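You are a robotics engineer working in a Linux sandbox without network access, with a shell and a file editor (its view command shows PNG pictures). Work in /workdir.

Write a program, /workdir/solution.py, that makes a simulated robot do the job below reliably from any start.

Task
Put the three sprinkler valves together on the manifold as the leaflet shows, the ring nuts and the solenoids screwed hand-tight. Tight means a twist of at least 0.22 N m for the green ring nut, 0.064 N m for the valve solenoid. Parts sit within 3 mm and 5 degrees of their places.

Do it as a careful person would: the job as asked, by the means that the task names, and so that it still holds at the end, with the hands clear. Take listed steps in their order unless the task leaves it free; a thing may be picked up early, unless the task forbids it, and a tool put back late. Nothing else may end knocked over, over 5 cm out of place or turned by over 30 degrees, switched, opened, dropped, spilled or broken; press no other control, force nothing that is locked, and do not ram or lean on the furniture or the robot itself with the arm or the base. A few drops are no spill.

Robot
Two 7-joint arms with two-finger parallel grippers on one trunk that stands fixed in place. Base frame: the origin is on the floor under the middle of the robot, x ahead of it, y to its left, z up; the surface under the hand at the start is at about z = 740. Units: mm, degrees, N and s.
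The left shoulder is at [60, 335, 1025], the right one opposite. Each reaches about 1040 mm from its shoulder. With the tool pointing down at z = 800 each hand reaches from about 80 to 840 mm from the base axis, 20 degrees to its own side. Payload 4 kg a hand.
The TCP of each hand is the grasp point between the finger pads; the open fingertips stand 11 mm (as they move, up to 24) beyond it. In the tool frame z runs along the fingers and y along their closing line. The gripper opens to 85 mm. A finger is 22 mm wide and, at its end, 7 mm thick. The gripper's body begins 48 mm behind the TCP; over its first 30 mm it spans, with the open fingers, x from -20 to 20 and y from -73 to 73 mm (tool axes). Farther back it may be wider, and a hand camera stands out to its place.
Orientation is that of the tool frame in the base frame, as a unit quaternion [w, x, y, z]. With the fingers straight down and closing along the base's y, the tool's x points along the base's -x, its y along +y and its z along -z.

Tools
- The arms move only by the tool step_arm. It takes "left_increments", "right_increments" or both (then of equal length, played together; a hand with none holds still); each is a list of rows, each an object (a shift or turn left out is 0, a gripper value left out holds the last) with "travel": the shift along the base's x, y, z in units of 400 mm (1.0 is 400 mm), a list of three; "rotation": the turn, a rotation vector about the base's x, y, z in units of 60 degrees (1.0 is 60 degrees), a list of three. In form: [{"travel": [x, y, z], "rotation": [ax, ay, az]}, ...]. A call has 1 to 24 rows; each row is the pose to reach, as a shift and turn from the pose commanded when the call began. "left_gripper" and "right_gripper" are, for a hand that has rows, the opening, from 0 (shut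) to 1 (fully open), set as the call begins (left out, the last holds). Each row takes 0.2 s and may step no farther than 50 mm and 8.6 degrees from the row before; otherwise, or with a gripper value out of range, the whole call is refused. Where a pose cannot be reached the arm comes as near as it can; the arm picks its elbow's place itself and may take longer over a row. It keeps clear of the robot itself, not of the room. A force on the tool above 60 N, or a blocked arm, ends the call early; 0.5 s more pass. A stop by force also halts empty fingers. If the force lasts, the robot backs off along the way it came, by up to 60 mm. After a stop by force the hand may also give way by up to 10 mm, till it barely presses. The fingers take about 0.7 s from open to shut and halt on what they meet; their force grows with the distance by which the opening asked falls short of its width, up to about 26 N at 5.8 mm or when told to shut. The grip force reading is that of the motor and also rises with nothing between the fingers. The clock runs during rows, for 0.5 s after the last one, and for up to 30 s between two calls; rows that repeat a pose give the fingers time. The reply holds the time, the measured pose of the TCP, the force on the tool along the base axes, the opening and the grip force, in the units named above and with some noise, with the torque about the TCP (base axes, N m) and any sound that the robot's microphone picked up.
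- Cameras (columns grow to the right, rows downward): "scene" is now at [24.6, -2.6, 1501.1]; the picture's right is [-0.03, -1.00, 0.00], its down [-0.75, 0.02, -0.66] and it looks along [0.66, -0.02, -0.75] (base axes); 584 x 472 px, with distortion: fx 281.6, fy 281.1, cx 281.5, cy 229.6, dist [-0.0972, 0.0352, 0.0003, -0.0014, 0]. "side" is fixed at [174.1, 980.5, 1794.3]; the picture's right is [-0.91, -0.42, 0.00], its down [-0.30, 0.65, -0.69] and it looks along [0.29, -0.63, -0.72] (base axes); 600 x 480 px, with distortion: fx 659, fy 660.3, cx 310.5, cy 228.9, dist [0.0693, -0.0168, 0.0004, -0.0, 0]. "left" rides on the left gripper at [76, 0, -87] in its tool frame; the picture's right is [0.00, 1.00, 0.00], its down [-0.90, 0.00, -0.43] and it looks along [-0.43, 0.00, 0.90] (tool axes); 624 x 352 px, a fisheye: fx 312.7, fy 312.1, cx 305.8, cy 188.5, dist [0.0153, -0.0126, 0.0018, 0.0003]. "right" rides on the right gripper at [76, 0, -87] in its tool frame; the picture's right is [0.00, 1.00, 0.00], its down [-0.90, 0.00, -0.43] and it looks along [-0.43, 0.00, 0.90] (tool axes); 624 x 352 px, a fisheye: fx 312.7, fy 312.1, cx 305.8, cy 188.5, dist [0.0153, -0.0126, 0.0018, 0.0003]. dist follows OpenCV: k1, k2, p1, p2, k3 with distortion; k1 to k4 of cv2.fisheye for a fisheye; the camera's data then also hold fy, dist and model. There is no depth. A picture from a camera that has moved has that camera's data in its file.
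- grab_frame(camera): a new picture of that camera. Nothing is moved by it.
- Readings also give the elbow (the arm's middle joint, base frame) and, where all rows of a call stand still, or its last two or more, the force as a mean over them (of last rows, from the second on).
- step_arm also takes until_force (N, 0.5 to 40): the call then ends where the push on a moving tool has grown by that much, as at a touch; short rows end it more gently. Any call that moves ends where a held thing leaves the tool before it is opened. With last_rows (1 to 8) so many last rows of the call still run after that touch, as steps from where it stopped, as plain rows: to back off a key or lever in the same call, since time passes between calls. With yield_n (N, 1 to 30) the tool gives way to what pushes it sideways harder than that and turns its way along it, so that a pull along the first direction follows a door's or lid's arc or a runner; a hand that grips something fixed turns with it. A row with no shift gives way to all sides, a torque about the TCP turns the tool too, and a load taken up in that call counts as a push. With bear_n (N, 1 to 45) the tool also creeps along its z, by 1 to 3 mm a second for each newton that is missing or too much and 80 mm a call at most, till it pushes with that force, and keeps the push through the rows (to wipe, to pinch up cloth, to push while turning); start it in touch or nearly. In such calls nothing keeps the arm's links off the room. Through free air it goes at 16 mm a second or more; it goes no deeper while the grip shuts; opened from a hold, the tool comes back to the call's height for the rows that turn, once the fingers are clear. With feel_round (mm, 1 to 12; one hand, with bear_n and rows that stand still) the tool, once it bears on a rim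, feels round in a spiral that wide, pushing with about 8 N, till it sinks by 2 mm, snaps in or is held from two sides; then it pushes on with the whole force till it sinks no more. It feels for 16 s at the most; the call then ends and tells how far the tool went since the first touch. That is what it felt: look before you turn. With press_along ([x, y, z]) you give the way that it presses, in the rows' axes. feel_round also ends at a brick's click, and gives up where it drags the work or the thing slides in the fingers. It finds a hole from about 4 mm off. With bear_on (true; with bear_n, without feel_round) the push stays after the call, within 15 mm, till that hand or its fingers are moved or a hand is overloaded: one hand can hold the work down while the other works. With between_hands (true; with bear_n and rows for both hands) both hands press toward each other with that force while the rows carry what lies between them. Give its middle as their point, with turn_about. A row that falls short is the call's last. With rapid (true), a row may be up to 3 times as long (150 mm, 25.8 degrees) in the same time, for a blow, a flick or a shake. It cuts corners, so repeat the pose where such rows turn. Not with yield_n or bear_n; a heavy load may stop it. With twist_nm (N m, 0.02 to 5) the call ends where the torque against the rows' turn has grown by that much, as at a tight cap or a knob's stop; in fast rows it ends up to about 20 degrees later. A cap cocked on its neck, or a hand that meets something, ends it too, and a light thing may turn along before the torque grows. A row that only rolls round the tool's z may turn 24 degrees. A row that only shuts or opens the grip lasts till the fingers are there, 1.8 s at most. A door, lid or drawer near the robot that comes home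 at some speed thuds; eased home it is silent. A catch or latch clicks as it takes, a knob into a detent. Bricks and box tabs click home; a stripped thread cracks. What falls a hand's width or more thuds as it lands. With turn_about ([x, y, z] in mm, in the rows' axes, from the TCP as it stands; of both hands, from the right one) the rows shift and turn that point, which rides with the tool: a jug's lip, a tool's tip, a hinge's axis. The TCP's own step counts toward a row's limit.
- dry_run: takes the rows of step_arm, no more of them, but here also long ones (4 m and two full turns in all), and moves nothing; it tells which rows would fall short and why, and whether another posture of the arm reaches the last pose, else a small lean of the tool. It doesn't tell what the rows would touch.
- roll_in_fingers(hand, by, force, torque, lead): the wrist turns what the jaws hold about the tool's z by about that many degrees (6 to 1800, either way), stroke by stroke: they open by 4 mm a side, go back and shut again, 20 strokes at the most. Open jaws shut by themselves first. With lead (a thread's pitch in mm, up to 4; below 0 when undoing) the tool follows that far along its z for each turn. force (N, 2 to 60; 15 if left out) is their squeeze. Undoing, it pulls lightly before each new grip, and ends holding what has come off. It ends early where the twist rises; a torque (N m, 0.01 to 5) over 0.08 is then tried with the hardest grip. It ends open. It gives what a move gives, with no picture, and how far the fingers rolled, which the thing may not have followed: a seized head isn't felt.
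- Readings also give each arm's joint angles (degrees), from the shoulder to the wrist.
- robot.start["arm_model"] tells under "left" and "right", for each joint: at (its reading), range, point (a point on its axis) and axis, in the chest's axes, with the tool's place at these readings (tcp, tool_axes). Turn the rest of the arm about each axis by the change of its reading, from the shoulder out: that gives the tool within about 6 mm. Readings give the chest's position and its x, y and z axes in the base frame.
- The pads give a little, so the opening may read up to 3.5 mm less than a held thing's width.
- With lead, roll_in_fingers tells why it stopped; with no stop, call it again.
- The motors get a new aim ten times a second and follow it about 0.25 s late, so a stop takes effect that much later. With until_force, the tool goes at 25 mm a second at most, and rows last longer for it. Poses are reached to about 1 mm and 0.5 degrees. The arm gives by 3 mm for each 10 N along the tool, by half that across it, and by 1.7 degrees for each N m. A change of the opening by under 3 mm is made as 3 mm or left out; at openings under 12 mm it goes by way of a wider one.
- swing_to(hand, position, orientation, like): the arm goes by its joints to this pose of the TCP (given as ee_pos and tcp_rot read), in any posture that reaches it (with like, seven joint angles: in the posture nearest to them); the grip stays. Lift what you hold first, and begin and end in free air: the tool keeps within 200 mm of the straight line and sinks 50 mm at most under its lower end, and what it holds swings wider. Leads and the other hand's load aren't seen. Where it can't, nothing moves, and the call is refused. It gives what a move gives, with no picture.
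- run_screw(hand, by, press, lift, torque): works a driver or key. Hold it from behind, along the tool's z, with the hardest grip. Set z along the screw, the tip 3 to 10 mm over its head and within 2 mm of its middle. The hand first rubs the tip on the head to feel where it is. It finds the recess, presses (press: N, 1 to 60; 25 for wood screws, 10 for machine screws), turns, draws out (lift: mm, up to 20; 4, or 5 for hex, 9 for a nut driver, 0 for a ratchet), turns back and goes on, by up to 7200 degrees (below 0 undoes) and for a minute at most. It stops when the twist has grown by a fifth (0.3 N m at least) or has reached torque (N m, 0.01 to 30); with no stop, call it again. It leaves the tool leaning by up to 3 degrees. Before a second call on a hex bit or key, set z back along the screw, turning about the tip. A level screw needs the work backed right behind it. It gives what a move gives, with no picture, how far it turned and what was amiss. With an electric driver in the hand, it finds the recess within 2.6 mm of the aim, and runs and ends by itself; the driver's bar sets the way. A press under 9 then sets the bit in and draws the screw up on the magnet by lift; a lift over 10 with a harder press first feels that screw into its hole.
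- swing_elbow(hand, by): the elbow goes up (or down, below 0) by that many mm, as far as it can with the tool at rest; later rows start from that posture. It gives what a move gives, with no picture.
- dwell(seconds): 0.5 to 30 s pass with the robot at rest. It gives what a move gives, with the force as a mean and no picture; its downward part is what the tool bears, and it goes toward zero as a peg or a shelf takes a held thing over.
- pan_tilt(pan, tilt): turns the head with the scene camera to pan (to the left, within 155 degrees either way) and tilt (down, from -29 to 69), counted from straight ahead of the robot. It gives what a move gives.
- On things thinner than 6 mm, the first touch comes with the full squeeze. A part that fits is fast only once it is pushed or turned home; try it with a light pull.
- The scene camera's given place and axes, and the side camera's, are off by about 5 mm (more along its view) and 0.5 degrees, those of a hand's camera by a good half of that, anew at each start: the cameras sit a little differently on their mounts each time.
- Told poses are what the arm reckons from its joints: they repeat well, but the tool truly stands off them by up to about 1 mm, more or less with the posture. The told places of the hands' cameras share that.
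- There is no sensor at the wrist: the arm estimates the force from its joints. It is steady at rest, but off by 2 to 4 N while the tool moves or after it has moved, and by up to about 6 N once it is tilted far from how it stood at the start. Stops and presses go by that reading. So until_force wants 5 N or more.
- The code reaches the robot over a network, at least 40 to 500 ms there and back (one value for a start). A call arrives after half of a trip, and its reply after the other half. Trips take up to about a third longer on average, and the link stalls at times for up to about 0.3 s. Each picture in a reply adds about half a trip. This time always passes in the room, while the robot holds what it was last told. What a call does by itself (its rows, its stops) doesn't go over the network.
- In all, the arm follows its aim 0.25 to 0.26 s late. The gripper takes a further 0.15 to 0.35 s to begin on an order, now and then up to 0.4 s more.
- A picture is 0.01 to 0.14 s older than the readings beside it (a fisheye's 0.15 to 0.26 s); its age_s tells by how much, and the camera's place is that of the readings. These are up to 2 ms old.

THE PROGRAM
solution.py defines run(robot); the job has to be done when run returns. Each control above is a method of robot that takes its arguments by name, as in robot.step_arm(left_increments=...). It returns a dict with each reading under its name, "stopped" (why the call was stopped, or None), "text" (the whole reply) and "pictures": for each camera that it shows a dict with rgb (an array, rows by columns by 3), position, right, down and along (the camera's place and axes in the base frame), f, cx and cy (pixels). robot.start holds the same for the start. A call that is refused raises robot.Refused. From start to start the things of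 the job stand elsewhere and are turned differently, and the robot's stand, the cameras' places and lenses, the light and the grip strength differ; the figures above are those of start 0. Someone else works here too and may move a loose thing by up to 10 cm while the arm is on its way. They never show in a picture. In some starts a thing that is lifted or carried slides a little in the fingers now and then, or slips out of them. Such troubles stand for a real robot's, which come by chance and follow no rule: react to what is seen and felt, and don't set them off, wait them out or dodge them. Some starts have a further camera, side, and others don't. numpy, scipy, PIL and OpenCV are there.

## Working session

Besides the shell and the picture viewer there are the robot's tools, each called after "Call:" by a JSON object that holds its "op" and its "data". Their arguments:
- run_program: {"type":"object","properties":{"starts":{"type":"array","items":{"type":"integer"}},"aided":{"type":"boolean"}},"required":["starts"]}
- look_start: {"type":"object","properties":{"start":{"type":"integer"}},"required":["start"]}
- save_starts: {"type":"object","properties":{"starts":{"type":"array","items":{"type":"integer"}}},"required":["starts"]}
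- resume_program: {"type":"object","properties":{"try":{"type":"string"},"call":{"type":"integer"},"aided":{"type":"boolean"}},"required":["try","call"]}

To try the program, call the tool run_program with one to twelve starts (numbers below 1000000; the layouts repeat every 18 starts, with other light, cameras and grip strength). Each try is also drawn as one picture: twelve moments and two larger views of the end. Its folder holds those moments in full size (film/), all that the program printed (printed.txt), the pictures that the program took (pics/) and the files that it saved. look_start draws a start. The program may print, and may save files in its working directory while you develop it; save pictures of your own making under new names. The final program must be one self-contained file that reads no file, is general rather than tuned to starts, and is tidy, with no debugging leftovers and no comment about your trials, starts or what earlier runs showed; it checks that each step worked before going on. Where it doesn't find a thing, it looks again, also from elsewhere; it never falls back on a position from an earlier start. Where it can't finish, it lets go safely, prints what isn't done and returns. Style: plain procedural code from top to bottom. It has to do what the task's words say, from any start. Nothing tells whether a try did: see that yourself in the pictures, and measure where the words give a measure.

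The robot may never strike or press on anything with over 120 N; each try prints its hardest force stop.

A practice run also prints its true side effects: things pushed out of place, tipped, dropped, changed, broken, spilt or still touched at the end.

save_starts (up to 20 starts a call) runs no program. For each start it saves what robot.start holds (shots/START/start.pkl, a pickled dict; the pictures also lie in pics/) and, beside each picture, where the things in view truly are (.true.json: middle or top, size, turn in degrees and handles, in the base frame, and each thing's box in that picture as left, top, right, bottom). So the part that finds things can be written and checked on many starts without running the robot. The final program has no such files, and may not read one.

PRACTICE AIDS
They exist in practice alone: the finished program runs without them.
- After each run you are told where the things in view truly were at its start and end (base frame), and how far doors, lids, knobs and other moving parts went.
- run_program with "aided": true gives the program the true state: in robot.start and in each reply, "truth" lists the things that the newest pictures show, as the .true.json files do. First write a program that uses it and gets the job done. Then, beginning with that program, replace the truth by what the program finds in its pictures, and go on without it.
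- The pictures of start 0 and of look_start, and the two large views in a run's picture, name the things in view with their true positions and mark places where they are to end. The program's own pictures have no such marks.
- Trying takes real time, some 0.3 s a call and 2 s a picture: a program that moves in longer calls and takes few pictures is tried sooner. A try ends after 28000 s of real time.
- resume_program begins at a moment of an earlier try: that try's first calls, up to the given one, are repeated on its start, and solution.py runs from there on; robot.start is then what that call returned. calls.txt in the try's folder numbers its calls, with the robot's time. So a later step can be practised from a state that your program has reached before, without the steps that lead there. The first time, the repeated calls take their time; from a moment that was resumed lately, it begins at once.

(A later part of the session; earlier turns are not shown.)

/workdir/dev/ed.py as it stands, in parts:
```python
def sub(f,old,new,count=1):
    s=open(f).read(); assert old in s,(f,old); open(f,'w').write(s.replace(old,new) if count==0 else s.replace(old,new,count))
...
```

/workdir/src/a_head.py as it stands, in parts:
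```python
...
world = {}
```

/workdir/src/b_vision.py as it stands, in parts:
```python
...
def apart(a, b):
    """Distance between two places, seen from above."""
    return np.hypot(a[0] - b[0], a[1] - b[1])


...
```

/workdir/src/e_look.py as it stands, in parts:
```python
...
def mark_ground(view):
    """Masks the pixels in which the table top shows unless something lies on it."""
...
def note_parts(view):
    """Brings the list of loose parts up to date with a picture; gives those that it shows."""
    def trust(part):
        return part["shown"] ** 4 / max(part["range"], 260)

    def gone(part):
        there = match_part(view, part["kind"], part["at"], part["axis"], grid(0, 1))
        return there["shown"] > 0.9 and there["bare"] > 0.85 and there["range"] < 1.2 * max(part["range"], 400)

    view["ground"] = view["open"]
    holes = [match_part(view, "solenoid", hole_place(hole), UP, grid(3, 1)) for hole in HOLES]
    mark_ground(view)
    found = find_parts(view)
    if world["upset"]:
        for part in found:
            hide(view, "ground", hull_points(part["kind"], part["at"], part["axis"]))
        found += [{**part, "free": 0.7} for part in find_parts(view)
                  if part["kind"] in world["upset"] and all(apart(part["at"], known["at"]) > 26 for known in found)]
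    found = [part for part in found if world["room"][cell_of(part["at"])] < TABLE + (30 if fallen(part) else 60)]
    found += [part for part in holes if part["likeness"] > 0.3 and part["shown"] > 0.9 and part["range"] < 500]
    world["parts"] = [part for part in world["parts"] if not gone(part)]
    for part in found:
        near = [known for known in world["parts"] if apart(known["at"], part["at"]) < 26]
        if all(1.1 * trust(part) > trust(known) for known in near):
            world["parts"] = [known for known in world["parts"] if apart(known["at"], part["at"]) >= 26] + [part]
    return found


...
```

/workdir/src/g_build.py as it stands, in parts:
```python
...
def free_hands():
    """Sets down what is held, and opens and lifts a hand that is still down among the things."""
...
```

```bash
cd /workdir; cat src/g_build.py src/y_dbg.py src/z_run.py; cat dev/h_tip.py; cat dev/build.sh
```

```text
# ---------------------------------------------------------------- building

def put_on(valve):
    """Sets the held part on its valve, by sight and then by touch."""
    held = world["held"]
    hand, kind = held["hand"], held["kind"]
    height = SEAT[kind] + length(kind) / 2 + (THREAD[kind]["depth"] if kind in THREAD else 0)
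    top = max(SEAT[below] + length(below) for below in ("valve",) + STACK[:world["built"][valve]])
    entry = top - height + length(kind) / 2
    for go, nudge in enumerate(nudges()):
        maps, points, ways = margin_maps(height_map(hand)), hand_points(opening(hand), held), []
        for yaw in range(0, 360, 15):
            pose = holding_pose(held, valve_place(valve, height + entry + 22) + 40 * heading(yaw), yaw)
            if can_reach(hand, pose) and can_reach(hand, holding_pose(held, valve_place(valve, height), yaw)):
                ways.append((crowding(maps, points, pose) + awkwardness(hand, pose), yaw, pose))
        if not ways or not np.isfinite(min(ways)[0]):
            raise RuntimeError("no way to the valve")
        _, yaw, pose = min(ways)
        travel(hand, pose)
        view = look(hand)
        measure_held(view, go % 2)
        middle = measure_on_valve(view, valve, guide(valve), 10)
        if middle is None or apart(middle, valve_place(valve, 0)) > 6:
            locate_manifold(hand)
            continue
        world["manifold"]["at"] = world["manifold"]["at"] + middle - valve_place(valve, middle[2])
        if lower_into(at_height(middle, height) + nudge, yaw, entry):
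            return
    raise RuntimeError(f"the {kind} does not go into its place")


def check_seat(hand, valve, kind):
    """Looks, from up to three sides, whether a part sits on a valve, and notes it if so."""
    for roll in (np.clip(posture(hand, pose_of(hand))[3], 90, 290), 130, 240):
        travel(hand, overlook(hand, valve_place(valve, SEAT[kind] + length(kind)), 70, roll))
        view = look(hand)
        middle = measure_on_valve(view, valve, kind, 4)
        log("presence", kind, presence(view, valve_place(valve, 0) if middle is None else middle, kind))  #dbg
        if middle is not None and apart(middle, valve_place(valve, 0)) < 4 and presence(view, middle, kind) > 0.43:
            world["built"][valve] = STACK.index(kind) + 1
            return True
    return False


def run_down(hand, kind):
    """Turns a threaded part most of the way down its thread, and lets go of it."""
    thread = THREAD[kind]
    world["held"] = None
    reply = command("roll_in_fingers", hand=hand, by=360 * thread["depth"] / thread["pitch"] - 120, force=15,
                    torque=0.15, lead=thread["pitch"])
    log("rolled", pose_of(hand), reading(hand, "joint angles"), reply["stopped"], notes())  #dbg
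    lift(hand, 30)


def twist(hand, kind, pace):
    """Turns what the hand grips clockwise, bearing down so that the manifold stays put; tells whether it met a stop."""
    rows = [{"travel": [0, 0, 0], "rotation": [0, 0, -k * pace / 60]} for k in range(1, 25)]
    before = pose_of(hand)[3]  #dbg
    stopped = step(hand, rows, bear_n=12, twist_nm=THREAD[kind]["twist"])["stopped"] or ""
    log("twist", kind, wrapped(before - pose_of(hand)[3]), "z", pose_of(hand)[2], reading(hand, "ft_torque"), stopped[:60])  #dbg
    return "torque" in stopped


def tighten(hand, kind, valve):
    """Turns a threaded part home, till it has resisted two twists in a row."""
    part = {"kind": kind, "at": valve_place(valve, SEAT[kind] + length(kind) / 2), "axis": UP}
    pose, stops = grasp(part, facing(hand, part["at"], 310), 0)["pose"], 0
    for _ in range(5):
        travel(hand, shifted(pose, 25 * UP), GRIP[kind][2])
        if feel(hand, pose) > 2.5:
            raise RuntimeError(f"the fingers met something on their way round the {kind}")
        set_grip(hand, 0)
        if abs(opening(hand) - GRIP[kind][0]) > 2.5:
            raise RuntimeError(f"the fingers missed the {kind} on its valve")
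        step(hand, still_rows(4), bear_n=12)
        while stops < 2 and posture(hand, pose_of(hand))[3] > 70:
            stops = stops + 1 if twist(hand, kind, 0.6 if stops else 1.8) else 0
        step(hand, [{"travel": [0, 0, (0 if stops else 3.5) / 400], "rotation": [0, 0, 0]}] * 2)
        set_grip(hand, GRIP[kind][2])
        lift(hand, 30)
        if stops == 2:
            world["tight"].append((kind, valve))
            return
    raise RuntimeError(f"the {kind} does not come tight")


def build(kind, valve):
    """One step of the leaflet for one valve; after a mishap it goes on from where that left things."""
    hand = world["worker"] = "left" if apart(valve_place(valve, 0), SHOULDER["left"]) < 695 else "right"
    if hand not in world["mount"]:
        make_ready(hand)
        locate_manifold(hand)
    if world["built"][valve] == STACK.index(kind):
        fetch(kind)
        put_on(valve)
        if kind in THREAD:
            run_down(hand, kind)
        else:
            let_go(GRIP[kind][2])
        if not check_seat(hand, valve, kind):
            raise RuntimeError(f"the {kind} does not sit on its valve")
    if kind in THREAD:
        make_ready(hand)
        if (kind, valve) not in world["tight"]:
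            tighten(hand, kind, valve)
        locate_manifold(hand)


def free_hands():
    """Sets down what is held, and opens and lifts a hand that is still down among the things."""
    if world["held"] and world["held"]["from holder"]:
        world["held"]["from holder"] = False
        stand_in_holder()
    elif world["held"]:
        set_down()
    for hand in SHOULDER:
        if tool(hand)[0][2] < TABLE + 130:
            if opening(hand) > 8:
                set_grip(hand, opening(hand) + 14)
            lift(hand, 40)


def recover(kind=None, valve=None):
    """After a mishap: frees the hands, and looks where a part has gone that fell."""
    world["upset"].add(kind)
    free_hands()
    lost, world["lost"] = world["lost"], None
    if lost and kind:
        look_around(lost["hand"], lost["place"])
        if apart(lost["place"], valve_place(valve, 0)) < 60:
            check_seat(lost["hand"], valve, kind)


import pickle, os  #dbg
np.set_printoptions(precision=1, suppress=True, linewidth=220)  #dbg
def fmt(a):  #dbg
    if isinstance(a, (float, np.floating)): return f"{a:.2f}"  #dbg
    if isinstance(a, dict): return "{" + ", ".join(f"{k}: {fmt(v)}" for k, v in a.items()) + "}"  #dbg
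    if isinstance(a, (tuple, list)): return "(" + ", ".join(fmt(v) for v in a) + ")"  #dbg
    if isinstance(a, np.ndarray) and a.ndim == 1 and len(a) and abs(a).max() < 12: return np.array2string(a, precision=2)  #dbg
    return str(a)  #dbg
def log(*a):  #dbg
    with open("log.txt", "a") as f: print(f"{world['reply']['clock']:.0f}", *[fmt(x) for x in a], file=f)  #dbg
def notes():  #dbg
    r = world["reply"]  #dbg
    return " | ".join(l for l in r["text"].split("\n") if l and not l.startswith(("left_", "right_", "chest", "head", "clock", "left joints allow", "right joints allow", "stopped")))[:300]  #dbg
def log_parts():  #dbg
    for p in sorted(world["parts"], key=lambda p: p["kind"]): log("  part", p["kind"], p["at"], round(bearing(p["axis"])), round(p["axis"][2], 2), "like", p["likeness"], "range", round(p["range"]))  #dbg
def keep_view(hand, view):  #dbg
    world["nview"] = n = world.get("nview", 0) + 1  #dbg
    d = {k: view[k] for k in ("position", "axes", "dist", "focal", "centre")}  #dbg
    d.update(png=cv2.imencode(".png", view["rgb"][..., ::-1])[1], hand=hand, tool=tool(hand), width=float(reading(hand, "grip_width")), table=world["table colour"][hand], mount=world["mount"].get(hand))  #dbg
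    d["truth"] = world.get("truth"); d["clock"] = world["reply"]["clock"]  #dbg
    d["world"] = {k: world.get(k) for k in ("manifold", "holder", "parts", "held", "built")}  #dbg
    pickle.dump(d, open(f"view{n:03d}.pkl", "wb")); log("VIEW", n, hand)  #dbg
def keep_world(name):  #dbg
    pickle.dump({k: v for k, v in world.items() if k != "robot"}, open(name + ".pkl", "wb"))  #dbg
def truth_near(kind, at):  #dbg
    T = [t for t in world.get("truth") or [] if t["name"].endswith(kind)]  #dbg
    if not T: return ""  #dbg
    t = min(T, key=lambda t: np.linalg.norm(t["centre"] - at))  #dbg
    return f"TRUTH d={fmt(np.array(t['centre']) - at)} tilt {t['tilt']}"  #dbg
def truth_held():  #dbg
    h = world["held"]; p, f = tool(h["hand"])  #dbg
    T = [t for t in world.get("truth") or [] if t["name"].endswith(h["kind"])]  #dbg
    if not T: return ""  #dbg
    t = min(T, key=lambda t: np.linalg.norm(t["centre"] - p))  #dbg
    return f"TRUTH in tool d={fmt((np.array(t['centre']) - p) @ f - h['at'])} tilt {t['tilt']}"  #dbg


def persist(task, *arguments):
    """Does one step, looking again and having another go after each mishap; tells whether it got done."""
    for go in range(14):
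        try:
            log("=====", task.__name__, *arguments)  #dbg
            if go:
                recover(*arguments)
            task(*arguments)
            return True
        except (RuntimeError, world["robot"].Refused) as trouble:
            if go < 4 or go == 13:  #dbg
                print(f"Mishap: {trouble}")  #dbg
            log("TROUBLE", trouble)  #dbg
            keep_world(f"world_{world.get('nview')}")  #dbg
            if "within reach" in str(trouble) and world["surveys"] > 3: return False  #dbg
    return False


def withdraw():
    """Takes both hands, empty, away from the work."""
    free_hands()
    for hand in SHOULDER:
        park(hand)


def run(robot):
    world.clear()
    world.update({"robot": robot, "reply": robot.start, "mount": {}, "table colour": {}, "parts": [], "held": None, "lost": None,
                  "built": [0, 0, 0], "tight": [], "bare": np.zeros(MAP_SIZE, bool), "surveys": 0, "failed": [], "upset": set()})
    steps = [(kind, 0) for kind in STACK] + [(kind, valve) for kind in STACK for valve in (1, 2)]
    if persist(survey):
        keep_world("world_0")  #dbg
        while steps and persist(build, *steps[0]):
            steps.pop(0)
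    if not persist(withdraw):
        print("Not done: taking the hands away")
    if steps:
        print("Not done:", ", ".join(f"{VALVE_NAMES[valve]} {kind}" for kind, valve in steps))
    else:
        print("All three valves are built, and their ring nuts and solenoids are tight.")


def tip(part, rng):
    global grasp_options
    hand, kind, normal = "left", part["kind"], grasp_options
    grasp_options = lambda p, useful: [(rng.uniform(), yaw, t, 0) for t in (33, -45) for yaw in range(0, 360, 20)] if useful else []
    try:
        ways = plans(part, [hand])
        if not ways or ways[0]["cost"] > 4: return
        take(ways[0])
    finally:
        grasp_options = normal
    held = world["held"]
    h = rng.choice([4, 25, 45])
    tilt = (-62 - h / 4 if held["tilt"] > 0 else 40 + h / 4)
    maps, points = margin_maps(height_map(hand)), hand_points(held["width"] + 16)
    height = TABLE + h - np.min((hand_points(held["width"], held) - held["at"]) @ tool_frame(0, tilt)[2])
    for spot in free_spots(hand, "nut"):
        for yaw in range(0, 360, 30):
            pose = holding_pose(held, at_height(spot, height), yaw, tilt)
            if can_reach(hand, pose) and crowding(maps, points, shifted(pose, -(h - 1) * UP)) == 0 and plan_route(hand, shifted(pose, 20 * UP), 0):
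                travel(hand, shifted(pose, 20 * UP)); slide(hand, pose)
                world["held"], world["lost"] = None, {**held, "place": tool(hand)[0]}
                set_grip(hand, held["width"] + 16)
                recover(kind, 0)
                log("TIPPED", kind, h, truth_near(kind, spot))
                return
    set_down()


def run_down(hand, kind):
    let_go(GRIP[kind][2])
    world["tight"] += [("nut", v) for v in range(3)]


_check_seat = check_seat
def check_seat(hand, valve, kind):
    if kind != "nut": return _check_seat(hand, valve, kind)
    world["built"][valve] = 4
    return True


def run(robot):
    world.clear()
    world.update({"robot": robot, "reply": robot.start, "mount": {}, "table colour": {}, "parts": [], "held": None, "lost": None,
                  "built": [0, 0, 0], "tight": [], "bare": np.zeros(MAP_SIZE, bool), "surveys": 0, "failed": [], "upset": set()})
    rng = np.random.default_rng(int(abs(reading("left", "ee_pos")[0]) * 10))
    survey()
    keep_world("world_0")
    hand = world["worker"] = "left"
    make_ready(hand)
    locate_manifold(hand)
    for kind in STACK[:4]:
        for at in sorted((p["at"] for p in world["parts"] if p["kind"] == kind), key=lambda at: abs(apart(at, SHOULDER[hand]) - 480))[:2]:
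            try:
                tip(min(world["parts"], key=lambda p: apart(p["at"], at)), rng)
            except (RuntimeError, robot.Refused) as e:
                log("HARNESS", e); free_hands()
    log_parts()
    keep_world("world_tipped")
    for kind in STACK[:4]:
        for valve in range(3):
            if not persist(build, kind, valve):
                print("gave up", kind, valve)
                world["built"][valve] = STACK.index(kind) + 1
    print(world["built"])
#!/bin/bash
# build.sh [final]: joins src/*.py into solution.py; "final" drops the debugging lines
cd /workdir
if [ "$1" = final ]; then cat $(ls src/*.py | grep -v y_dbg) | grep -v '#dbg$' > solution.py; else cat src/*.py > solution.py; fi
python3 -c "import ast;ast.parse(open('/workdir/solution.py').read())" && wc -l solution.py
```

```bash
cd /workdir; cat dev/ed.py; python3 - <<'EOF'
exec(open('/workdir/dev/ed.py').read())
sub(E,'''                  if part["kind"] in world["upset"] and all(apart(part["at"], known["at"]) > 26 for known in found)]
''','''                  if part["kind"] in world["upset"] and all(apart(part["at"], known["at"]) > 26 for known in found)]
        mark_ground(view)
''')
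sub(G,'''    world["upset"].add(kind)
    free_hands()
''','''    world["upset"] |= {kind} - {None}
    free_hands()
''')
EOF
ls runs | tail -8; for r in 74 76 78 82; do echo == $r; grep -E "=====|TROUBLE|TIPPED|HARNESS|SET DOWN" runs/023_start$r/log.txt | cut -c1-130 | uniq -c -f1 | head -40; done
```

```text
def sub(f,old,new,count=1):
    s=open(f).read(); assert old in s,(f,old); open(f,'w').write(s.replace(old,new) if count==0 else s.replace(old,new,count))
def cut(f,a,b,new):
    s=open(f).read(); i=s.index(a); j=s.index(b,i) if b else len(s); open(f,'w').write(s[:i]+new+s[j:])
A,B,C,D,E,F,G,Y,Z=['/workdir/src/'+n+'.py' for n in 'a_head b_vision c_edges d_arm e_look f_job g_build y_dbg z_run'.split()]
022_start72
022_start73
022_start77
022_start79
023_start74
023_start76
023_start78
023_start82
== 74
      1 134 TIPPED diaphragm 45 TRUTH d=[  8. -24.  13.] tilt 0
      1 147 HARNESS the diaphragm is not where it was seen
      1 191 TIPPED spring 25 TRUTH d=[-21.  76.   9.] tilt 90
      1 208 HARNESS the spring is not where it was seen
      1 257 HARNESS no clear way for the left hand
      1 275 HARNESS the bonnet is not where it was seen
      2 287 HARNESS no clear way for the left hand
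      1 307 ===== build diaphragm 0
      1 325 TROUBLE the diaphragm is not where it was seen
      1 325 ===== build diaphragm 0
      1 344 TROUBLE the diaphragm is not where it was seen
      1 344 ===== build diaphragm 0
      1 364 TROUBLE the diaphragm is not where it was seen
      1 364 ===== build diaphragm 0
      1 380 TROUBLE the diaphragm is not where it was seen
      1 380 ===== build diaphragm 0
      1 394 TROUBLE the diaphragm is not where it was seen
      1 394 ===== build diaphragm 0
      1 416 TROUBLE the diaphragm is not where it was seen
      1 416 ===== build diaphragm 0
      1 436 TROUBLE the diaphragm is not where it was seen
      1 436 ===== build diaphragm 0
      1 456 TROUBLE the diaphragm is not where it was seen
      1 456 ===== build diaphragm 0
      1 470 TROUBLE the diaphragm is not where it was seen
      1 470 ===== build diaphragm 0
      1 495 TROUBLE the diaphragm is not where it was seen
      1 495 ===== build diaphragm 0
      1 516 TROUBLE the diaphragm is not where it was seen
      1 516 ===== build diaphragm 0
      1 516 TROUBLE no clear way for the left hand
      1 516 ===== build diaphragm 0
      1 536 TROUBLE the diaphragm is not where it was seen
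      1 536 ===== build diaphragm 0
      1 557 TROUBLE the diaphragm is not where it was seen
      1 557 ===== build diaphragm 1
      1 615 TROUBLE the diaphragm is not where it was seen
      1 615 ===== build diaphragm 1
      1 644 TROUBLE the diaphragm is not where it was seen
      1 644 ===== build diaphragm 1
== 76
      1 100 HARNESS the fingers missed the diaphragm
      1 146 TIPPED diaphragm 4 TRUTH d=[  2. -41.  13.] tilt 0
      1 189 TIPPED spring 25 TRUTH d=[-53.  61.   9.] tilt 90
      1 205 HARNESS the spring is not where it was seen
      1 252 TIPPED bonnet 4 TRUTH d=[-3. -9. 18.] tilt 113
      1 273 HARNESS the bonnet is not where it was seen
      1 310 HARNESS the left hand did not arrive: None
      1 310 SET DOWN nut [ 353.2 -288.1  765.6  330.    33. ] lean 0.00 (558.47, 55.00, 27.92, 91.31, 1259.56)
      1 375 TIPPED nut 4 TRUTH d=[ 4. -3. 30.] tilt 90
      1 375 ===== build diaphragm 0
      1 393 TROUBLE the diaphragm is not where it was seen
      1 393 ===== build diaphragm 0
      1 406 TROUBLE the diaphragm is not where it was seen
      1 406 ===== build diaphragm 0
      1 425 TROUBLE the diaphragm is not where it was seen
      1 425 ===== build diaphragm 0
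      1 438 TROUBLE the diaphragm is not where it was seen
      1 438 ===== build diaphragm 0
      1 452 TROUBLE the diaphragm is not where it was seen
      1 452 ===== build diaphragm 0
      1 473 TROUBLE the diaphragm is not where it was seen
      1 473 ===== build diaphragm 0
      1 485 TROUBLE the diaphragm is not where it was seen
      1 485 ===== build diaphragm 0
      1 500 TROUBLE the diaphragm is not where it was seen
      1 500 ===== build diaphragm 0
      1 518 TROUBLE the diaphragm is not where it was seen
      1 518 ===== build diaphragm 0
      1 532 TROUBLE the diaphragm is not where it was seen
      1 532 ===== build diaphragm 0
      1 547 TROUBLE the diaphragm is not where it was seen
      1 547 ===== build diaphragm 0
      1 561 TROUBLE the diaphragm is not where it was seen
      1 561 ===== build diaphragm 0
      1 578 TROUBLE the diaphragm is not where it was seen
      1 578 ===== build diaphragm 0
      1 591 TROUBLE the diaphragm is not where it was seen
      1 591 ===== build diaphragm 1
      1 608 TROUBLE the diaphragm is not where it was seen
      1 608 ===== build diaphragm 1
== 78
      1 130 TIPPED diaphragm 4 TRUTH d=[ 17. -29.  13.] tilt 0
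      1 152 HARNESS the diaphragm is not where it was seen
      1 197 TIPPED spring 45 TRUTH d=[-20.  23.   9.] tilt 90
      1 215 HARNESS the spring is not where it was seen
      1 272 TIPPED bonnet 4 TRUTH d=[-3. -9. 18.] tilt 114
      1 289 HARNESS the bonnet is not where it was seen
      1 344 TIPPED nut 25 TRUTH d=[ 17. -19.  29.] tilt 90
      1 356 HARNESS the nut is not where it was seen
      1 356 ===== build diaphragm 0
      1 376 TROUBLE the diaphragm is not where it was seen
      1 376 ===== build diaphragm 0
      1 391 TROUBLE the diaphragm is not where it was seen
      1 391 ===== build diaphragm 0
      1 406 TROUBLE the diaphragm is not where it was seen
      1 406 ===== build diaphragm 0
      1 421 TROUBLE the diaphragm is not where it was seen
      1 421 ===== build diaphragm 0
      1 435 TROUBLE the diaphragm is not where it was seen
      1 435 ===== build diaphragm 0
      1 451 TROUBLE the diaphragm is not where it was seen
      1 451 ===== build diaphragm 0
      1 466 TROUBLE the diaphragm is not where it was seen
      1 466 ===== build diaphragm 0
      1 482 TROUBLE the diaphragm is not where it was seen
      1 482 ===== build diaphragm 0
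      1 498 TROUBLE the diaphragm is not where it was seen
      1 498 ===== build diaphragm 0
      1 513 TROUBLE the diaphragm is not where it was seen
      1 513 ===== build diaphragm 0
      1 530 TROUBLE the diaphragm is not where it was seen
      1 530 ===== build diaphragm 0
      1 546 TROUBLE the diaphragm is not where it was seen
      1 546 ===== build diaphragm 0
      1 563 TROUBLE the diaphragm is not where it was seen
      1 563 ===== build diaphragm 0
      1 580 TROUBLE the diaphragm is not where it was seen
      1 580 ===== build diaphragm 1
      1 597 TROUBLE the diaphragm is not where it was seen
      1 597 ===== build diaphragm 1
      1 615 TROUBLE the diaphragm is not where it was seen
== 82
      1 130 TIPPED diaphragm 4 TRUTH d=[ 22. -36.  13.] tilt 0
      1 145 HARNESS the diaphragm is not where it was seen
      1 191 TIPPED spring 25 TRUTH d=[-64.  45.   9.] tilt 90
      1 204 HARNESS the spring is not where it was seen
      1 262 TIPPED bonnet 45 TRUTH d=[-33.  43.  16.] tilt 180
      1 281 HARNESS the bonnet is not where it was seen
      2 322 HARNESS no clear way for the left hand
      1 326 ===== build diaphragm 0
      1 326 TROUBLE no clear way for the left hand
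      1 326 ===== build diaphragm 0
      1 326 TROUBLE no clear way for the left hand
      1 326 ===== build diaphragm 0
      1 326 TROUBLE no clear way for the left hand
      1 326 ===== build diaphragm 0
      1 326 TROUBLE no clear way for the left hand
      1 326 ===== build diaphragm 0
      1 363 TROUBLE the diaphragm is not where it was seen
      1 363 ===== build diaphragm 0
      1 378 TROUBLE the diaphragm is not where it was seen
      1 378 ===== build diaphragm 0
      1 397 TROUBLE the diaphragm is not where it was seen
      1 397 ===== build diaphragm 0
      1 417 TROUBLE the diaphragm is not where it was seen
      1 417 ===== build diaphragm 0
      1 432 TROUBLE the diaphragm is not where it was seen
      1 432 ===== build diaphragm 0
      1 453 TROUBLE the diaphragm is not where it was seen
      1 453 ===== build diaphragm 0
      1 474 TROUBLE the diaphragm is not where it was seen
      1 474 ===== build diaphragm 0
      1 493 TROUBLE the diaphragm is not where it was seen
      1 493 ===== build diaphragm 0
      1 493 TROUBLE no clear way for the left hand
      1 493 ===== build diaphragm 0
      1 557 TROUBLE the diaphragm is not where it was seen
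      1 557 ===== build diaphragm 1
      1 571 TROUBLE no clear way for the left hand
      1 571 ===== build diaphragm 1
      1 596 TROUBLE the diaphragm is not where it was seen
      1 596 ===== build diaphragm 1
```

```bash
cd /workdir; cat dev/ups.py; cat dev/lg.sh
```

```text
exec(open('/workdir/dev/recall.py').read().split("if __name__")[0])
def upset_cases(runs, maxrange=480, want=lambda t: t['tilt']>10):
    for run in runs:
        for f in sorted(glob.glob(f'/workdir/runs/{run}/view*.pkl')):
            d=pickle.load(open(f,'rb'))
            if d['world']['held'] or not d['truth']: continue
            v=None
            for t in d['truth']:
                kind=t['name'].split()[-1]; c=np.array(t['centre'],float)
                if kind not in STACK[:4] or not want(t) or c[2]>775: continue
                if np.linalg.norm(d['position']-c)>maxrange: continue
                v=v or load(f)
                if in_sight(v,project(v,hull_points(kind,c,UP))).all() and unit(v['position']-c)[2]>0.6: yield f,v,kind,c,t
def crop(v,c,mm=42,px=130):
    r=np.linalg.norm(v['position']-c); h=mm*312/r; s=px/2/h; p=project(v,c)
    return cv2.warpAffine((255*(v['rgb'][...,::-1]/255.)**0.7).astype('uint8'),np.array([[s,0,px/2-p[0]*s],[0,s,px/2-p[1]*s]]),(px,px),flags=cv2.INTER_CUBIC)
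if __name__=='__main__':
    ims=[];cnt=collections.Counter()
    for f,v,kind,c,t in upset_cases(sys.argv[1:]):
        r=np.linalg.norm(v['position']-c); key=(f[:-12],tuple(c),r<260); cnt[key]+=1
        if cnt[key]>2: continue
        im=crop(v,c); cv2.putText(im,f"{kind[:3]}{t['tilt']} {r:.0f}",(2,10),0,0.4,(255,255,255)); ims.append(im)
    print(len(ims),t); mont(ims,8,'dev/m1.png',1)
# lg.sh RUN FROM TO : condensed log between sim times
awk -v a=${2:-0} -v b=${3:-99999} '$1+0>=a && $1+0<=b' /workdir/runs/$1/log.txt | grep -v "${4:-^[0-9]* step\|  part}" | cut -c1-${5:-180}
```

```bash
cd /workdir; cat dev/recall.py | head -60; bash dev/lg.sh 023_start76 370 400; echo; bash dev/lg.sh 023_start82 300 340; echo;  bash dev/lg.sh 023_start74 240 310
```

```text
exec(open('/workdir/dev/off.py').read())
import os, collections
def load(f):
    d=pickle.load(open(f,'rb'))
    v=dict(d); v['rgb']=cv2.imdecode(d['png'],1)[...,::-1].copy()
    v['open']=np.pad(np.ones(np.array(v['rgb'].shape[:2])-6,np.float32),3)
    for p in hand_blocks(int(round(d['width'])))[:6]: hide(v,"open",d['tool'][0]+p@d['tool'][1].T)
    read_colours(v,d['table']); return v
if __name__=='__main__':
  stat=collections.defaultdict(lambda:[0,0]); false=0
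  for run in sys.argv[2:]:
    W=sorted(glob.glob(f'/workdir/runs/{run}/world_*.pkl'))
    if not W: continue
    world.clear(); world.update(pickle.load(open(W[0],'rb'))); world['upset']=set(os.environ.get('UPSET','').split())
    for f in sorted(glob.glob(f'/workdir/runs/{run}/view*.pkl')):
        v=load(f)
        if v['world']['held'] or not v['truth']: continue
        if v['world']['manifold']: world.update(v['world'])
        mark_ground(v); P=find_parts(v)
        for t in v['truth']:
            kind=t['name'].split()[-1]; c=np.array(t['centre'],float)
            if kind not in STACK or c[2]>760: continue
            m=match_part(v,kind,c,UP,grid(0,1))
            if m['shown']<0.95 or m['range']>450 or unit(v['position']-c)[2]<0.6: continue
            ok=any(p['kind']==kind and apart(p['at'],c)<12 for p in P); key=(kind,m['range']<260)
            stat[key][0]+=ok; stat[key][1]+=1
            if not ok and sys.argv[1]=='v': print('miss',f[-24:],kind,c,round(m['range']),[(p['kind'],round(p['likeness'],2)) for p in P if apart(p['at'],c)<30])
        for p in P:
            if world["room"][cell_of(p["at"])] < TABLE + 60 and not any(t['name'].endswith(p['kind']) and apart(t['centre'],p['at'])<20 for t in v['truth']):
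                false+=1
                if sys.argv[1]=='v': print('FALSE',f[-24:],p['kind'],p['at'],round(p['likeness'],2),round(p['range']),[t['name'] for t in v['truth'] if apart(t['centre'],p['at'])<40])
  print(sorted(stat.items()),false)
375 VIEW 26 left
375 TIPPED nut 4 TRUTH d=[ 4. -3. 30.] tilt 90
375 ===== build diaphragm 0
375 CHOICE diaphragm [742.4 500.2 753. ] left [742.4 500.2 780.5 195.    0. ] True 0.00
388 VIEW 27 left
388   guess diaphragm [748.8 499.8 753. ] lean 0.00 share 0.96 fit 0.00
388   guess diaphragm [752.1 500.1 757. ] lean 45.00 share 0.28 fit 0.00
388   guess diaphragm [748.1 500.1 753.1] lean 131.00 share 0.24 fit 0.00
393 VIEW 28 left
393 TROUBLE the diaphragm is not where it was seen
393 ===== build diaphragm 0
393 CHOICE diaphragm [531.3 386.9 753. ] left [531.3 386.9 780.5 180.    0. ] True 0.02

322 HARNESS no clear way for the left hand
326 HARNESS no clear way for the left hand
326 ===== build diaphragm 0
326 CHOICE diaphragm [619.7 443.2 753. ] left [619.7 443.2 780.5 255.    0. ] True 0.30
326 TROUBLE no clear way for the left hand
326 ===== build diaphragm 0
326 CHOICE diaphragm [305.8 175.9 753. ] left [305.8 175.9 780.5 180.    0. ] True 0.34
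326 TROUBLE no clear way for the left hand
326 ===== build diaphragm 0
326 CHOICE diaphragm [345.  365.4 753. ] left [345.  365.4 780.5 240.    0. ] True 3.31
326 TROUBLE no clear way for the left hand
326 ===== build diaphragm 0
326 CHOICE diaphragm [619.7 443.2 753. ] left [619.7 443.2 780.5 225.    0. ] True 3.34
326 TROUBLE no clear way for the left hand
326 ===== build diaphragm 0
326 CHOICE diaphragm [305.8 175.9 753. ] left [305.8 175.9 780.5   0.    0. ] True 4.87

243 elbow left [ 393.1   73.  1032. ] 1130.16
257 DRY (row 18: the arm would meet the other arm; short by 14.0 mm and 0.0 degrees; no clear posture reaches the last pose from here; it does with the tool t 20 [ 47.7  76.7 -30.2
257 DRY (row 19: the arm would meet the other arm; short by 6.0 mm and 0.0 degrees; no clear posture reaches the last pose from here; it does with the tool tu 21 [ 47.7  76.7 -30.2
257 DRY (row 13: the arm would meet the other arm; short by 14.0 mm and 0.0 degrees; no clear posture reaches the last pose from here; it does with the tool t 14 [ 47.7  76.7 -30.2
257 HARNESS no clear way for the left hand
268 VIEW 22 left
268   guess bonnet [ 403.1 -203.2  756.5] lean 0.00 share 0.61 fit 0.00
268   guess bonnet [ 405.  -207.1  758.1] lean 114.00 share 0.23 fit -0.62
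268   guess bonnet [ 402.  -205.3  756.5] lean 180.00 share 0.34 fit -5.64
275 VIEW 23 left
275 HARNESS the bonnet is not where it was seen
275 DRY (row 9: the arm would meet the other arm; short by 3.0 mm and 10.0 degrees; another posture of the arm reaches the last pose) 17 [  81.7   41.1   51.7   66.   145.1  -77.2 
275 DRY (row 10: the arm would meet the other arm; short by 7.0 mm and 13.0 degrees; another posture of the arm reaches the last pose) 20 [  81.7   41.1   51.7   66.   145.1  -77.2
275 DRY (row 14: the arm would meet the other arm; short by 10.0 mm and 2.0 degrees; another posture of the arm reaches the last pose) 20 [  81.7   41.1   51.7   66.   145.1  -77.2
275 DRY (row 15: the arm would meet the other arm; short by 37.0 mm and 0.0 degrees; another posture of the arm reaches the last pose) 20 [  81.7   41.1   51.7   66.   145.1  -77.2
275 DRY (row 14: the arm would meet the other arm; short by 41.0 mm and 0.0 degrees; another posture of the arm reaches the last pose) 19 [  81.7   41.1   51.7   66.   145.1  -77.2
275 DRY (row 17: the arm would meet the other arm; short by 41.0 mm and 0.0 degrees; another posture of the arm reaches the last pose) 22 [  81.7   41.1   51.7   66.   145.1  -77.2
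287 VIEW 24 left
287   guess nut [ 410. -293.  749.] lean 0.00 share 0.49 fit 625.25
287 measured nut [ 410. -293.  749.] lean 0.00 0.00 like 0.79 TRUTH d=[-0.    0.01  0.  ] tilt 0
287 GRASP nut left [ 402.3 -293.   765.2    0.    33. ] True cost 1.75 opening 78.40
287 HARNESS no clear way for the left hand
299 VIEW 25 left
299   guess nut [ 572.4 -200.3  749. ] lean 0.00 share 0.67 fit 585.59
299 measured nut [ 572.4 -200.3  749. ] lean 0.00 0.00 like 0.83 TRUTH d=[-0.36  1.29  0.  ] tilt 0
299 GRASP nut left [ 571.  -192.7  765.2  280.    33. ] True cost 0.97 opening 78.40
299 DRY (row 6: joint 7 at its end (1 is at the shoulder); short by 4.0 mm and 15.0 degrees; another posture of the arm reaches the last pose) 15 [  55.    58.4   39.7   67.9  122.
299 DRY (row 6: joint 7 at its end (1 is at the shoulder); short by 2.0 mm and 8.0 degrees; another posture of the arm reaches the last pose) 16 [  55.    58.4   39.7   67.9  122.2
299 DRY (row 10: joint 7 at its end (1 is at the shoulder); short by 1.0 mm and 8.0 degrees; another posture of the arm reaches the last pose) 22 [  55.    58.4   39.7   67.9  122.
299 DRY (row 9: joint 7 at its end (1 is at the shoulder); short by 2.0 mm and 14.0 degrees; another posture of the arm reaches the last pose) 20 [  55.    58.4   39.7   67.9  122.
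299 DRY (row 7: joint 7 at its end (1 is at the shoulder); short by 1.0 mm and 9.0 degrees; another posture of the arm reaches the last pose) 20 [  55.    58.4   39.7   67.9  122.2
299 DRY (row 7: joint 7 at its end (1 is at the shoulder); short by 7.0 mm and 17.0 degrees; another posture of the arm reaches the last pose) 17 [  55.    58.4   39.7   67.9  122.
299 DRY (row 11: joint 7 at its end (1 is at the shoulder); short by 1.0 mm and 16.0 degrees; another posture of the arm reaches the last pose) 23 [  55.    58.4   39.7   67.9  122
299 DRY (row 9: joint 7 at its end (1 is at the shoulder); short by 2.0 mm and 16.0 degrees; another posture of the arm reaches the last pose) 21 [  55.    58.4   39.7   67.9  122.
299 HARNESS no clear way for the left hand
307 ===== build diaphragm 0
307 CHOICE diaphragm [334.1 263.2 753. ] left [334.1 263.2 780.5 120.    0. ] True 0.05
```

```bash
cd /workdir; grep -n "" runs/023_start82/log.txt | awk -F'[: ]' '$2>=281 && $2<=363' | grep -v "  part" | cut -c1-330 | head -60; echo; grep -n "" runs/023_start74/log.txt | awk -F'[: ]' '$2>=257 && $2<=300' | grep -v "  part" | cut -c1-330 | head -40
```

```text
213:281 step left 6 {left_gripper: 1.00} [ 557.4 -109.4 1009.5 -222.    -9.7] w 85.30 F [1.4 0.3 0. ]  
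214:281 VIEW 24 left
229:281 HARNESS the bonnet is not where it was seen
230:288 step left 22 {left_gripper: 0.92} [ 464.1 -151.7  900.    41.     0. ] w 78.30 F [1.6 0.6 0. ]  
231:290 step left 5 {left_gripper: 0.92} [ 464.9 -150.7  833.6   40.5   -0.3] w 78.30 F [0.  1.2 0.5]  
232:290 VIEW 25 left
233:290   guess nut [ 441.8 -165.1  749. ] lean 0.00 share 0.51 fit 619.28
234:290 measured nut [ 441.8 -165.1  749. ] lean 0.00 0.00 like 0.79 TRUTH d=[1.24 0.15 0.  ] tilt 0
235:290 GRASP nut left [ 434.5 -167.8  765.2   20.    33. ] True cost 0.39 opening 78.40
236:295 step left 13 {left_gripper: 0.92} [ 434.6 -167.3  807.4   20.1   33.1] w 78.30 F [ 1.8  1.  -0.7]  
237:301 step left 23 {until_force: 7} [ 434.9 -168.   765.    20.1   33.1] w 78.30 F [ 1.1  2.1 -0.3]  
238:303 step left 4 {left_gripper: 0.00} [ 435.  -168.1  765.4   20.1   33.1] w 58.80 F [ 1.   2.4 -0.1]  
239:305 step left 6 {} [ 434.6 -168.   795.6   20.1   33.1] w 58.80 F [ 0.4  1.3 -0.6]  
240:310 step left 22 {} [ 453.8 -145.7  836.8 -219.5  -34.5] w 58.80 F [ 0.3  1.7 -0.5]  
241:314 step left 15 {} [ 464.7 -133.1  837.8 -150.1  -73.2] w 58.80 F [ 1.1  1.  -1. ]  
242:316 step left 4 {} [ 464.3 -133.4  817.4 -150.1  -73.2] w 58.80 F [ 1.7  1.5 -0.4]  
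243:318 step left 4 {left_gripper: 0.88} [ 464.2 -133.5  817.6 -150.1  -72.9] w 74.80 F [1.3 1.8 0.4]  
244:320 step left 4 {left_gripper: 1.00} [ 464.2 -133.5  817.6 -150.1  -72.9] w 84.80 F [1.3 1.9 0.4]  
245:322 step left 7 {} [ 464.5 -132.7  857.  -150.1  -73.2] w 84.80 F [ 2.1  1.2 -1. ]  
246:322 HARNESS no clear way for the left hand
247:324 step left 4 {left_gripper: 1.00} [ 464.5 -132.7  857.  -150.1  -73.2] w 84.80 F [ 2.1  1.1 -1. ]  
248:326 step left 7 {} [ 464.5 -133.3  897.3 -150.1  -73.2] w 84.80 F [ 1.4  2.3 -2.4]  
249:326 HARNESS no clear way for the left hand
263:326 ===== build diaphragm 0
264:326 CHOICE diaphragm [619.7 443.2 753. ] left [619.7 443.2 780.5 255.    0. ] True 0.30
265:326 TROUBLE no clear way for the left hand
266:326 ===== build diaphragm 0
267:326 CHOICE diaphragm [305.8 175.9 753. ] left [305.8 175.9 780.5 180.    0. ] True 0.34
268:326 TROUBLE no clear way for the left hand
269:326 ===== build diaphragm 0
270:326 CHOICE diaphragm [345.  365.4 753. ] left [345.  365.4 780.5 240.    0. ] True 3.31
271:326 TROUBLE no clear way for the left hand
272:326 ===== build diaphragm 0
273:326 CHOICE diaphragm [619.7 443.2 753. ] left [619.7 443.2 780.5 225.    0. ] True 3.34
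274:326 TROUBLE no clear way for the left hand
275:326 ===== build diaphragm 0
276:326 CHOICE diaphragm [305.8 175.9 753. ] left [305.8 175.9 780.5   0.    0. ] True 4.87
277:349 step left 22 {left_gripper: 0.38} [360.6 143.8 897.3 -19.2  -9.4] w 31.90 F [ 1.4 -0.3 -0.1]  
278:352 step left 9 {left_gripper: 0.38} [335.9 175.2 837.7  -0.3  -0.2] w 31.90 F [ 1.   0.4 -0.9]  
279:352 VIEW 26 left
280:352   guess diaphragm [300.1 177.2 753. ] lean 0.00 share 0.92 fit 0.00
281:352   guess diaphragm [298.2 177.7 757. ] lean 45.00 share 0.45 fit 0.00
282:352   guess diaphragm [298.3 178.2 753.1] lean 131.00 share 0.34 fit 0.00
283:358 step left 22 {left_gripper: 1.00} [ 330.4  170.  1010.6 -102.7    0.1] w 85.30 F [0.8 1.4 0.2]  
284:363 step left 19 {left_gripper: 1.00} [ 322.7  165.4 1009.9 -212.9   -0.2] w 85.30 F [0.  1.  0.4]  
285:363 VIEW 27 left
299:363 TROUBLE the diaphragm is not where it was seen
300:363 ===== build diaphragm 0
301:363 CHOICE diaphragm [299.5 177.2 753. ] left [299.5 177.2 780.5 150.    0. ] True 6.01

185:257 step left 7 {} [ 383.9 -510.   830.7   89.9  -68.3] w 62.80 F [-4.8 -0.6  0.2]  
186:257 DRY (row 18: the arm would meet the other arm; short by 14.0 mm and 0.0 degrees; no clear posture reaches the last pose from here; it does with the tool t 20 [ 47.7  76.7 -30.2  57.1  74.7 -16.8 -32.1] [ 294.8 -277.5 1010.   111.     0. ] (719.00, 0.00, 100.28, 180.00, 1263.45)
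187:257 DRY (row 19: the arm would meet the other arm; short by 6.0 mm and 0.0 degrees; no clear posture reaches the last pose from here; it does with the tool tu 21 [ 47.7  76.7 -30.2  57.1  74.7 -16.8 -32.1] [ 294.8 -277.5 1010.   111.     0. ] (719.00, 0.00, 100.28, 180.00, 1263.45)
188:257 DRY (row 13: the arm would meet the other arm; short by 14.0 mm and 0.0 degrees; no clear posture reaches the last pose from here; it does with the tool t 14 [ 47.7  76.7 -30.2  57.1  74.7 -16.8 -32.1] [ 294.8 -277.5 1010.   111.     0. ] (719.00, 0.00, 100.28, 180.00, 1263.45)
189:257 HARNESS no clear way for the left hand
190:260 step left 4 {left_gripper: 0.90} [ 383.8 -510.   830.5   89.8  -68.3] w 76.90 F [-4.8 -0.6  0.1]  
191:262 step left 7 {} [ 384.3 -510.3  871.4   89.9  -68.4] w 76.90 F [-5.  -1.6  0.8]  
192:268 step left 22 {left_gripper: 0.62} [ 424.5 -180.3  841.    41.     0.2] w 52.70 F [0.3 1.  1.6]  
193:268 VIEW 22 left
194:268   guess bonnet [ 403.1 -203.2  756.5] lean 0.00 share 0.61 fit 0.00
195:268   guess bonnet [ 405.  -207.1  758.1] lean 114.00 share 0.23 fit -0.62
196:268   guess bonnet [ 402.  -205.3  756.5] lean 180.00 share 0.34 fit -5.64
197:275 step left 23 {left_gripper: 1.00} [ 387.7 -178.1 1009.3 -237.4   -9.9] w 85.10 F [-0.5  0.4  1. ]  
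198:275 VIEW 23 left
213:275 HARNESS the bonnet is not where it was seen
214:275 DRY (row 9: the arm would meet the other arm; short by 3.0 mm and 10.0 degrees; another posture of the arm reaches the last pose) 17 [  81.7   41.1   51.7   66.   145.1  -77.2 -157.8] [ 426.5 -294.2  837.8 -359.5   10. ] (712.87, 9.16, 78.87, 65.56, 1180.19)
215:275 DRY (row 10: the arm would meet the other arm; short by 7.0 mm and 13.0 degrees; another posture of the arm reaches the last pose) 20 [  81.7   41.1   51.7   66.   145.1  -77.2 -157.8] [ 426.5 -294.2  837.8 -359.5   10. ] (712.87, 9.16, 78.87, 65.56, 1180.19)
216:275 DRY (row 14: the arm would meet the other arm; short by 10.0 mm and 2.0 degrees; another posture of the arm reaches the last pose) 20 [  81.7   41.1   51.7   66.   145.1  -77.2 -157.8] [ 426.5 -294.2  837.8 -359.5   10. ] (712.87, 9.16, 78.87, 65.56, 1180.19)
217:275 DRY (row 15: the arm would meet the other arm; short by 37.0 mm and 0.0 degrees; another posture of the arm reaches the last pose) 20 [  81.7   41.1   51.7   66.   145.1  -77.2 -157.8] [ 426.5 -294.2  837.8 -359.5   10. ] (712.87, 9.16, 78.87, 65.56, 1180.19)
218:275 DRY (row 14: the arm would meet the other arm; short by 41.0 mm and 0.0 degrees; another posture of the arm reaches the last pose) 19 [  81.7   41.1   51.7   66.   145.1  -77.2 -157.8] [ 426.5 -294.2  837.8 -359.5   10. ] (712.87, 9.16, 78.87, 65.56, 1180.19)
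219:275 DRY (row 17: the arm would meet the other arm; short by 41.0 mm and 0.0 degrees; another posture of the arm reaches the last pose) 22 [  81.7   41.1   51.7   66.   145.1  -77.2 -157.8] [ 426.5 -294.2  837.8 -359.5   10. ] (712.87, 9.16, 78.87, 65.56, 1180.19)
220:284 step left 22 {left_gripper: 0.92} [ 391.1 -265.9  929.    14.6   -0.2] w 78.50 F [-0.5  1.3  1.2]  
221:287 step left 11 {left_gripper: 0.92} [ 426.5 -294.5  838.1    0.6   10.1] w 78.50 F [ 0.3 -0.5 -0.2]  
222:287 VIEW 24 left
223:287   guess nut [ 410. -293.  749.] lean 0.00 share 0.49 fit 625.25
224:287 measured nut [ 410. -293.  749.] lean 0.00 0.00 like 0.79 TRUTH d=[-0.    0.01  0.  ] tilt 0
225:287 GRASP nut left [ 402.3 -293.   765.2    0.    33. ] True cost 1.75 opening 78.40
226:287 HARNESS no clear way for the left hand
227:291 step left 4 {left_gripper: 1.00} [ 426.6 -294.4  838.3    0.7   10.1] w 85.10 F [ 0.2 -0.5 -0.3]  
228:293 step left 8 {} [ 426.2 -292.6  878.3    0.7   10.1] w 85.10 F [-0.5  0.1 -0.2]  
229:299 step left 22 {left_gripper: 0.92} [ 564.  -140.8  818.6 -260.5  -19.8] w 78.50 F [-1.2  0.2  1. ]  
230:299 VIEW 25 left
231:299   guess nut [ 572.4 -200.3  749. ] lean 0.00 share 0.67 fit 585.59
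232:299 measured nut [ 572.4 -200.3  749. ] lean 0.00 0.00 like 0.83 TRUTH d=[-0.36  1.29  0.  ] tilt 0
233:299 GRASP nut left [ 571.  -192.7  765.2  280.    33. ] True cost 0.97 opening 78.40
234:299 DRY (row 6: joint 7 at its end (1 is at the shoulder); short by 4.0 mm and 15.0 degrees; another posture of the arm reaches the last pose) 15 [  55.    58.4   39.7   67.9  122.2  -59.4 -104.1] [ 571.  -192.7  807.2  -80.    33. ] (603.83, 40.92, 34.62, 286.37, 1256.13)
235:299 DRY (row 6: joint 7 at its end (1 is at the shoulder); short by 2.0 mm and 8.0 degrees; another posture of the arm reaches the last pose) 16 [  55.    58.4   39.7   67.9  122.2  -59.4 -104.1] [ 571.  -192.7  807.2  -80.    33. ] (603.83, 40.92, 34.62, 286.37, 1256.13)
236:299 DRY (row 10: joint 7 at its end (1 is at the shoulder); short by 1.0 mm and 8.0 degrees; another posture of the arm reaches the last pose) 22 [  55.    58.4   39.7   67.9  122.2  -59.4 -104.1] [ 571.  -192.7  807.2  -80.    33. ] (603.83, 40.92, 34.62, 286.37, 1256.13)
237:299 DRY (row 9: joint 7 at its end (1 is at the shoulder); short by 2.0 mm and 14.0 degrees; another posture of the arm reaches the last pose) 20 [  55.    58.4   39.7   67.9  122.2  -59.4 -104.1] [ 571.  -192.7  807.2  -80.    33. ] (603.83, 40.92, 34.62, 286.37, 1256.13)
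238:299 DRY (row 7: joint 7 at its end (1 is at the shoulder); short by 1.0 mm and 9.0 degrees; another posture of the arm reaches the last pose) 20 [  55.    58.4   39.7   67.9  122.2  -59.4 -104.1] [ 571.  -192.7  807.2  -80.    33. ] (603.83, 40.92, 34.62, 286.37, 1256.13)
```

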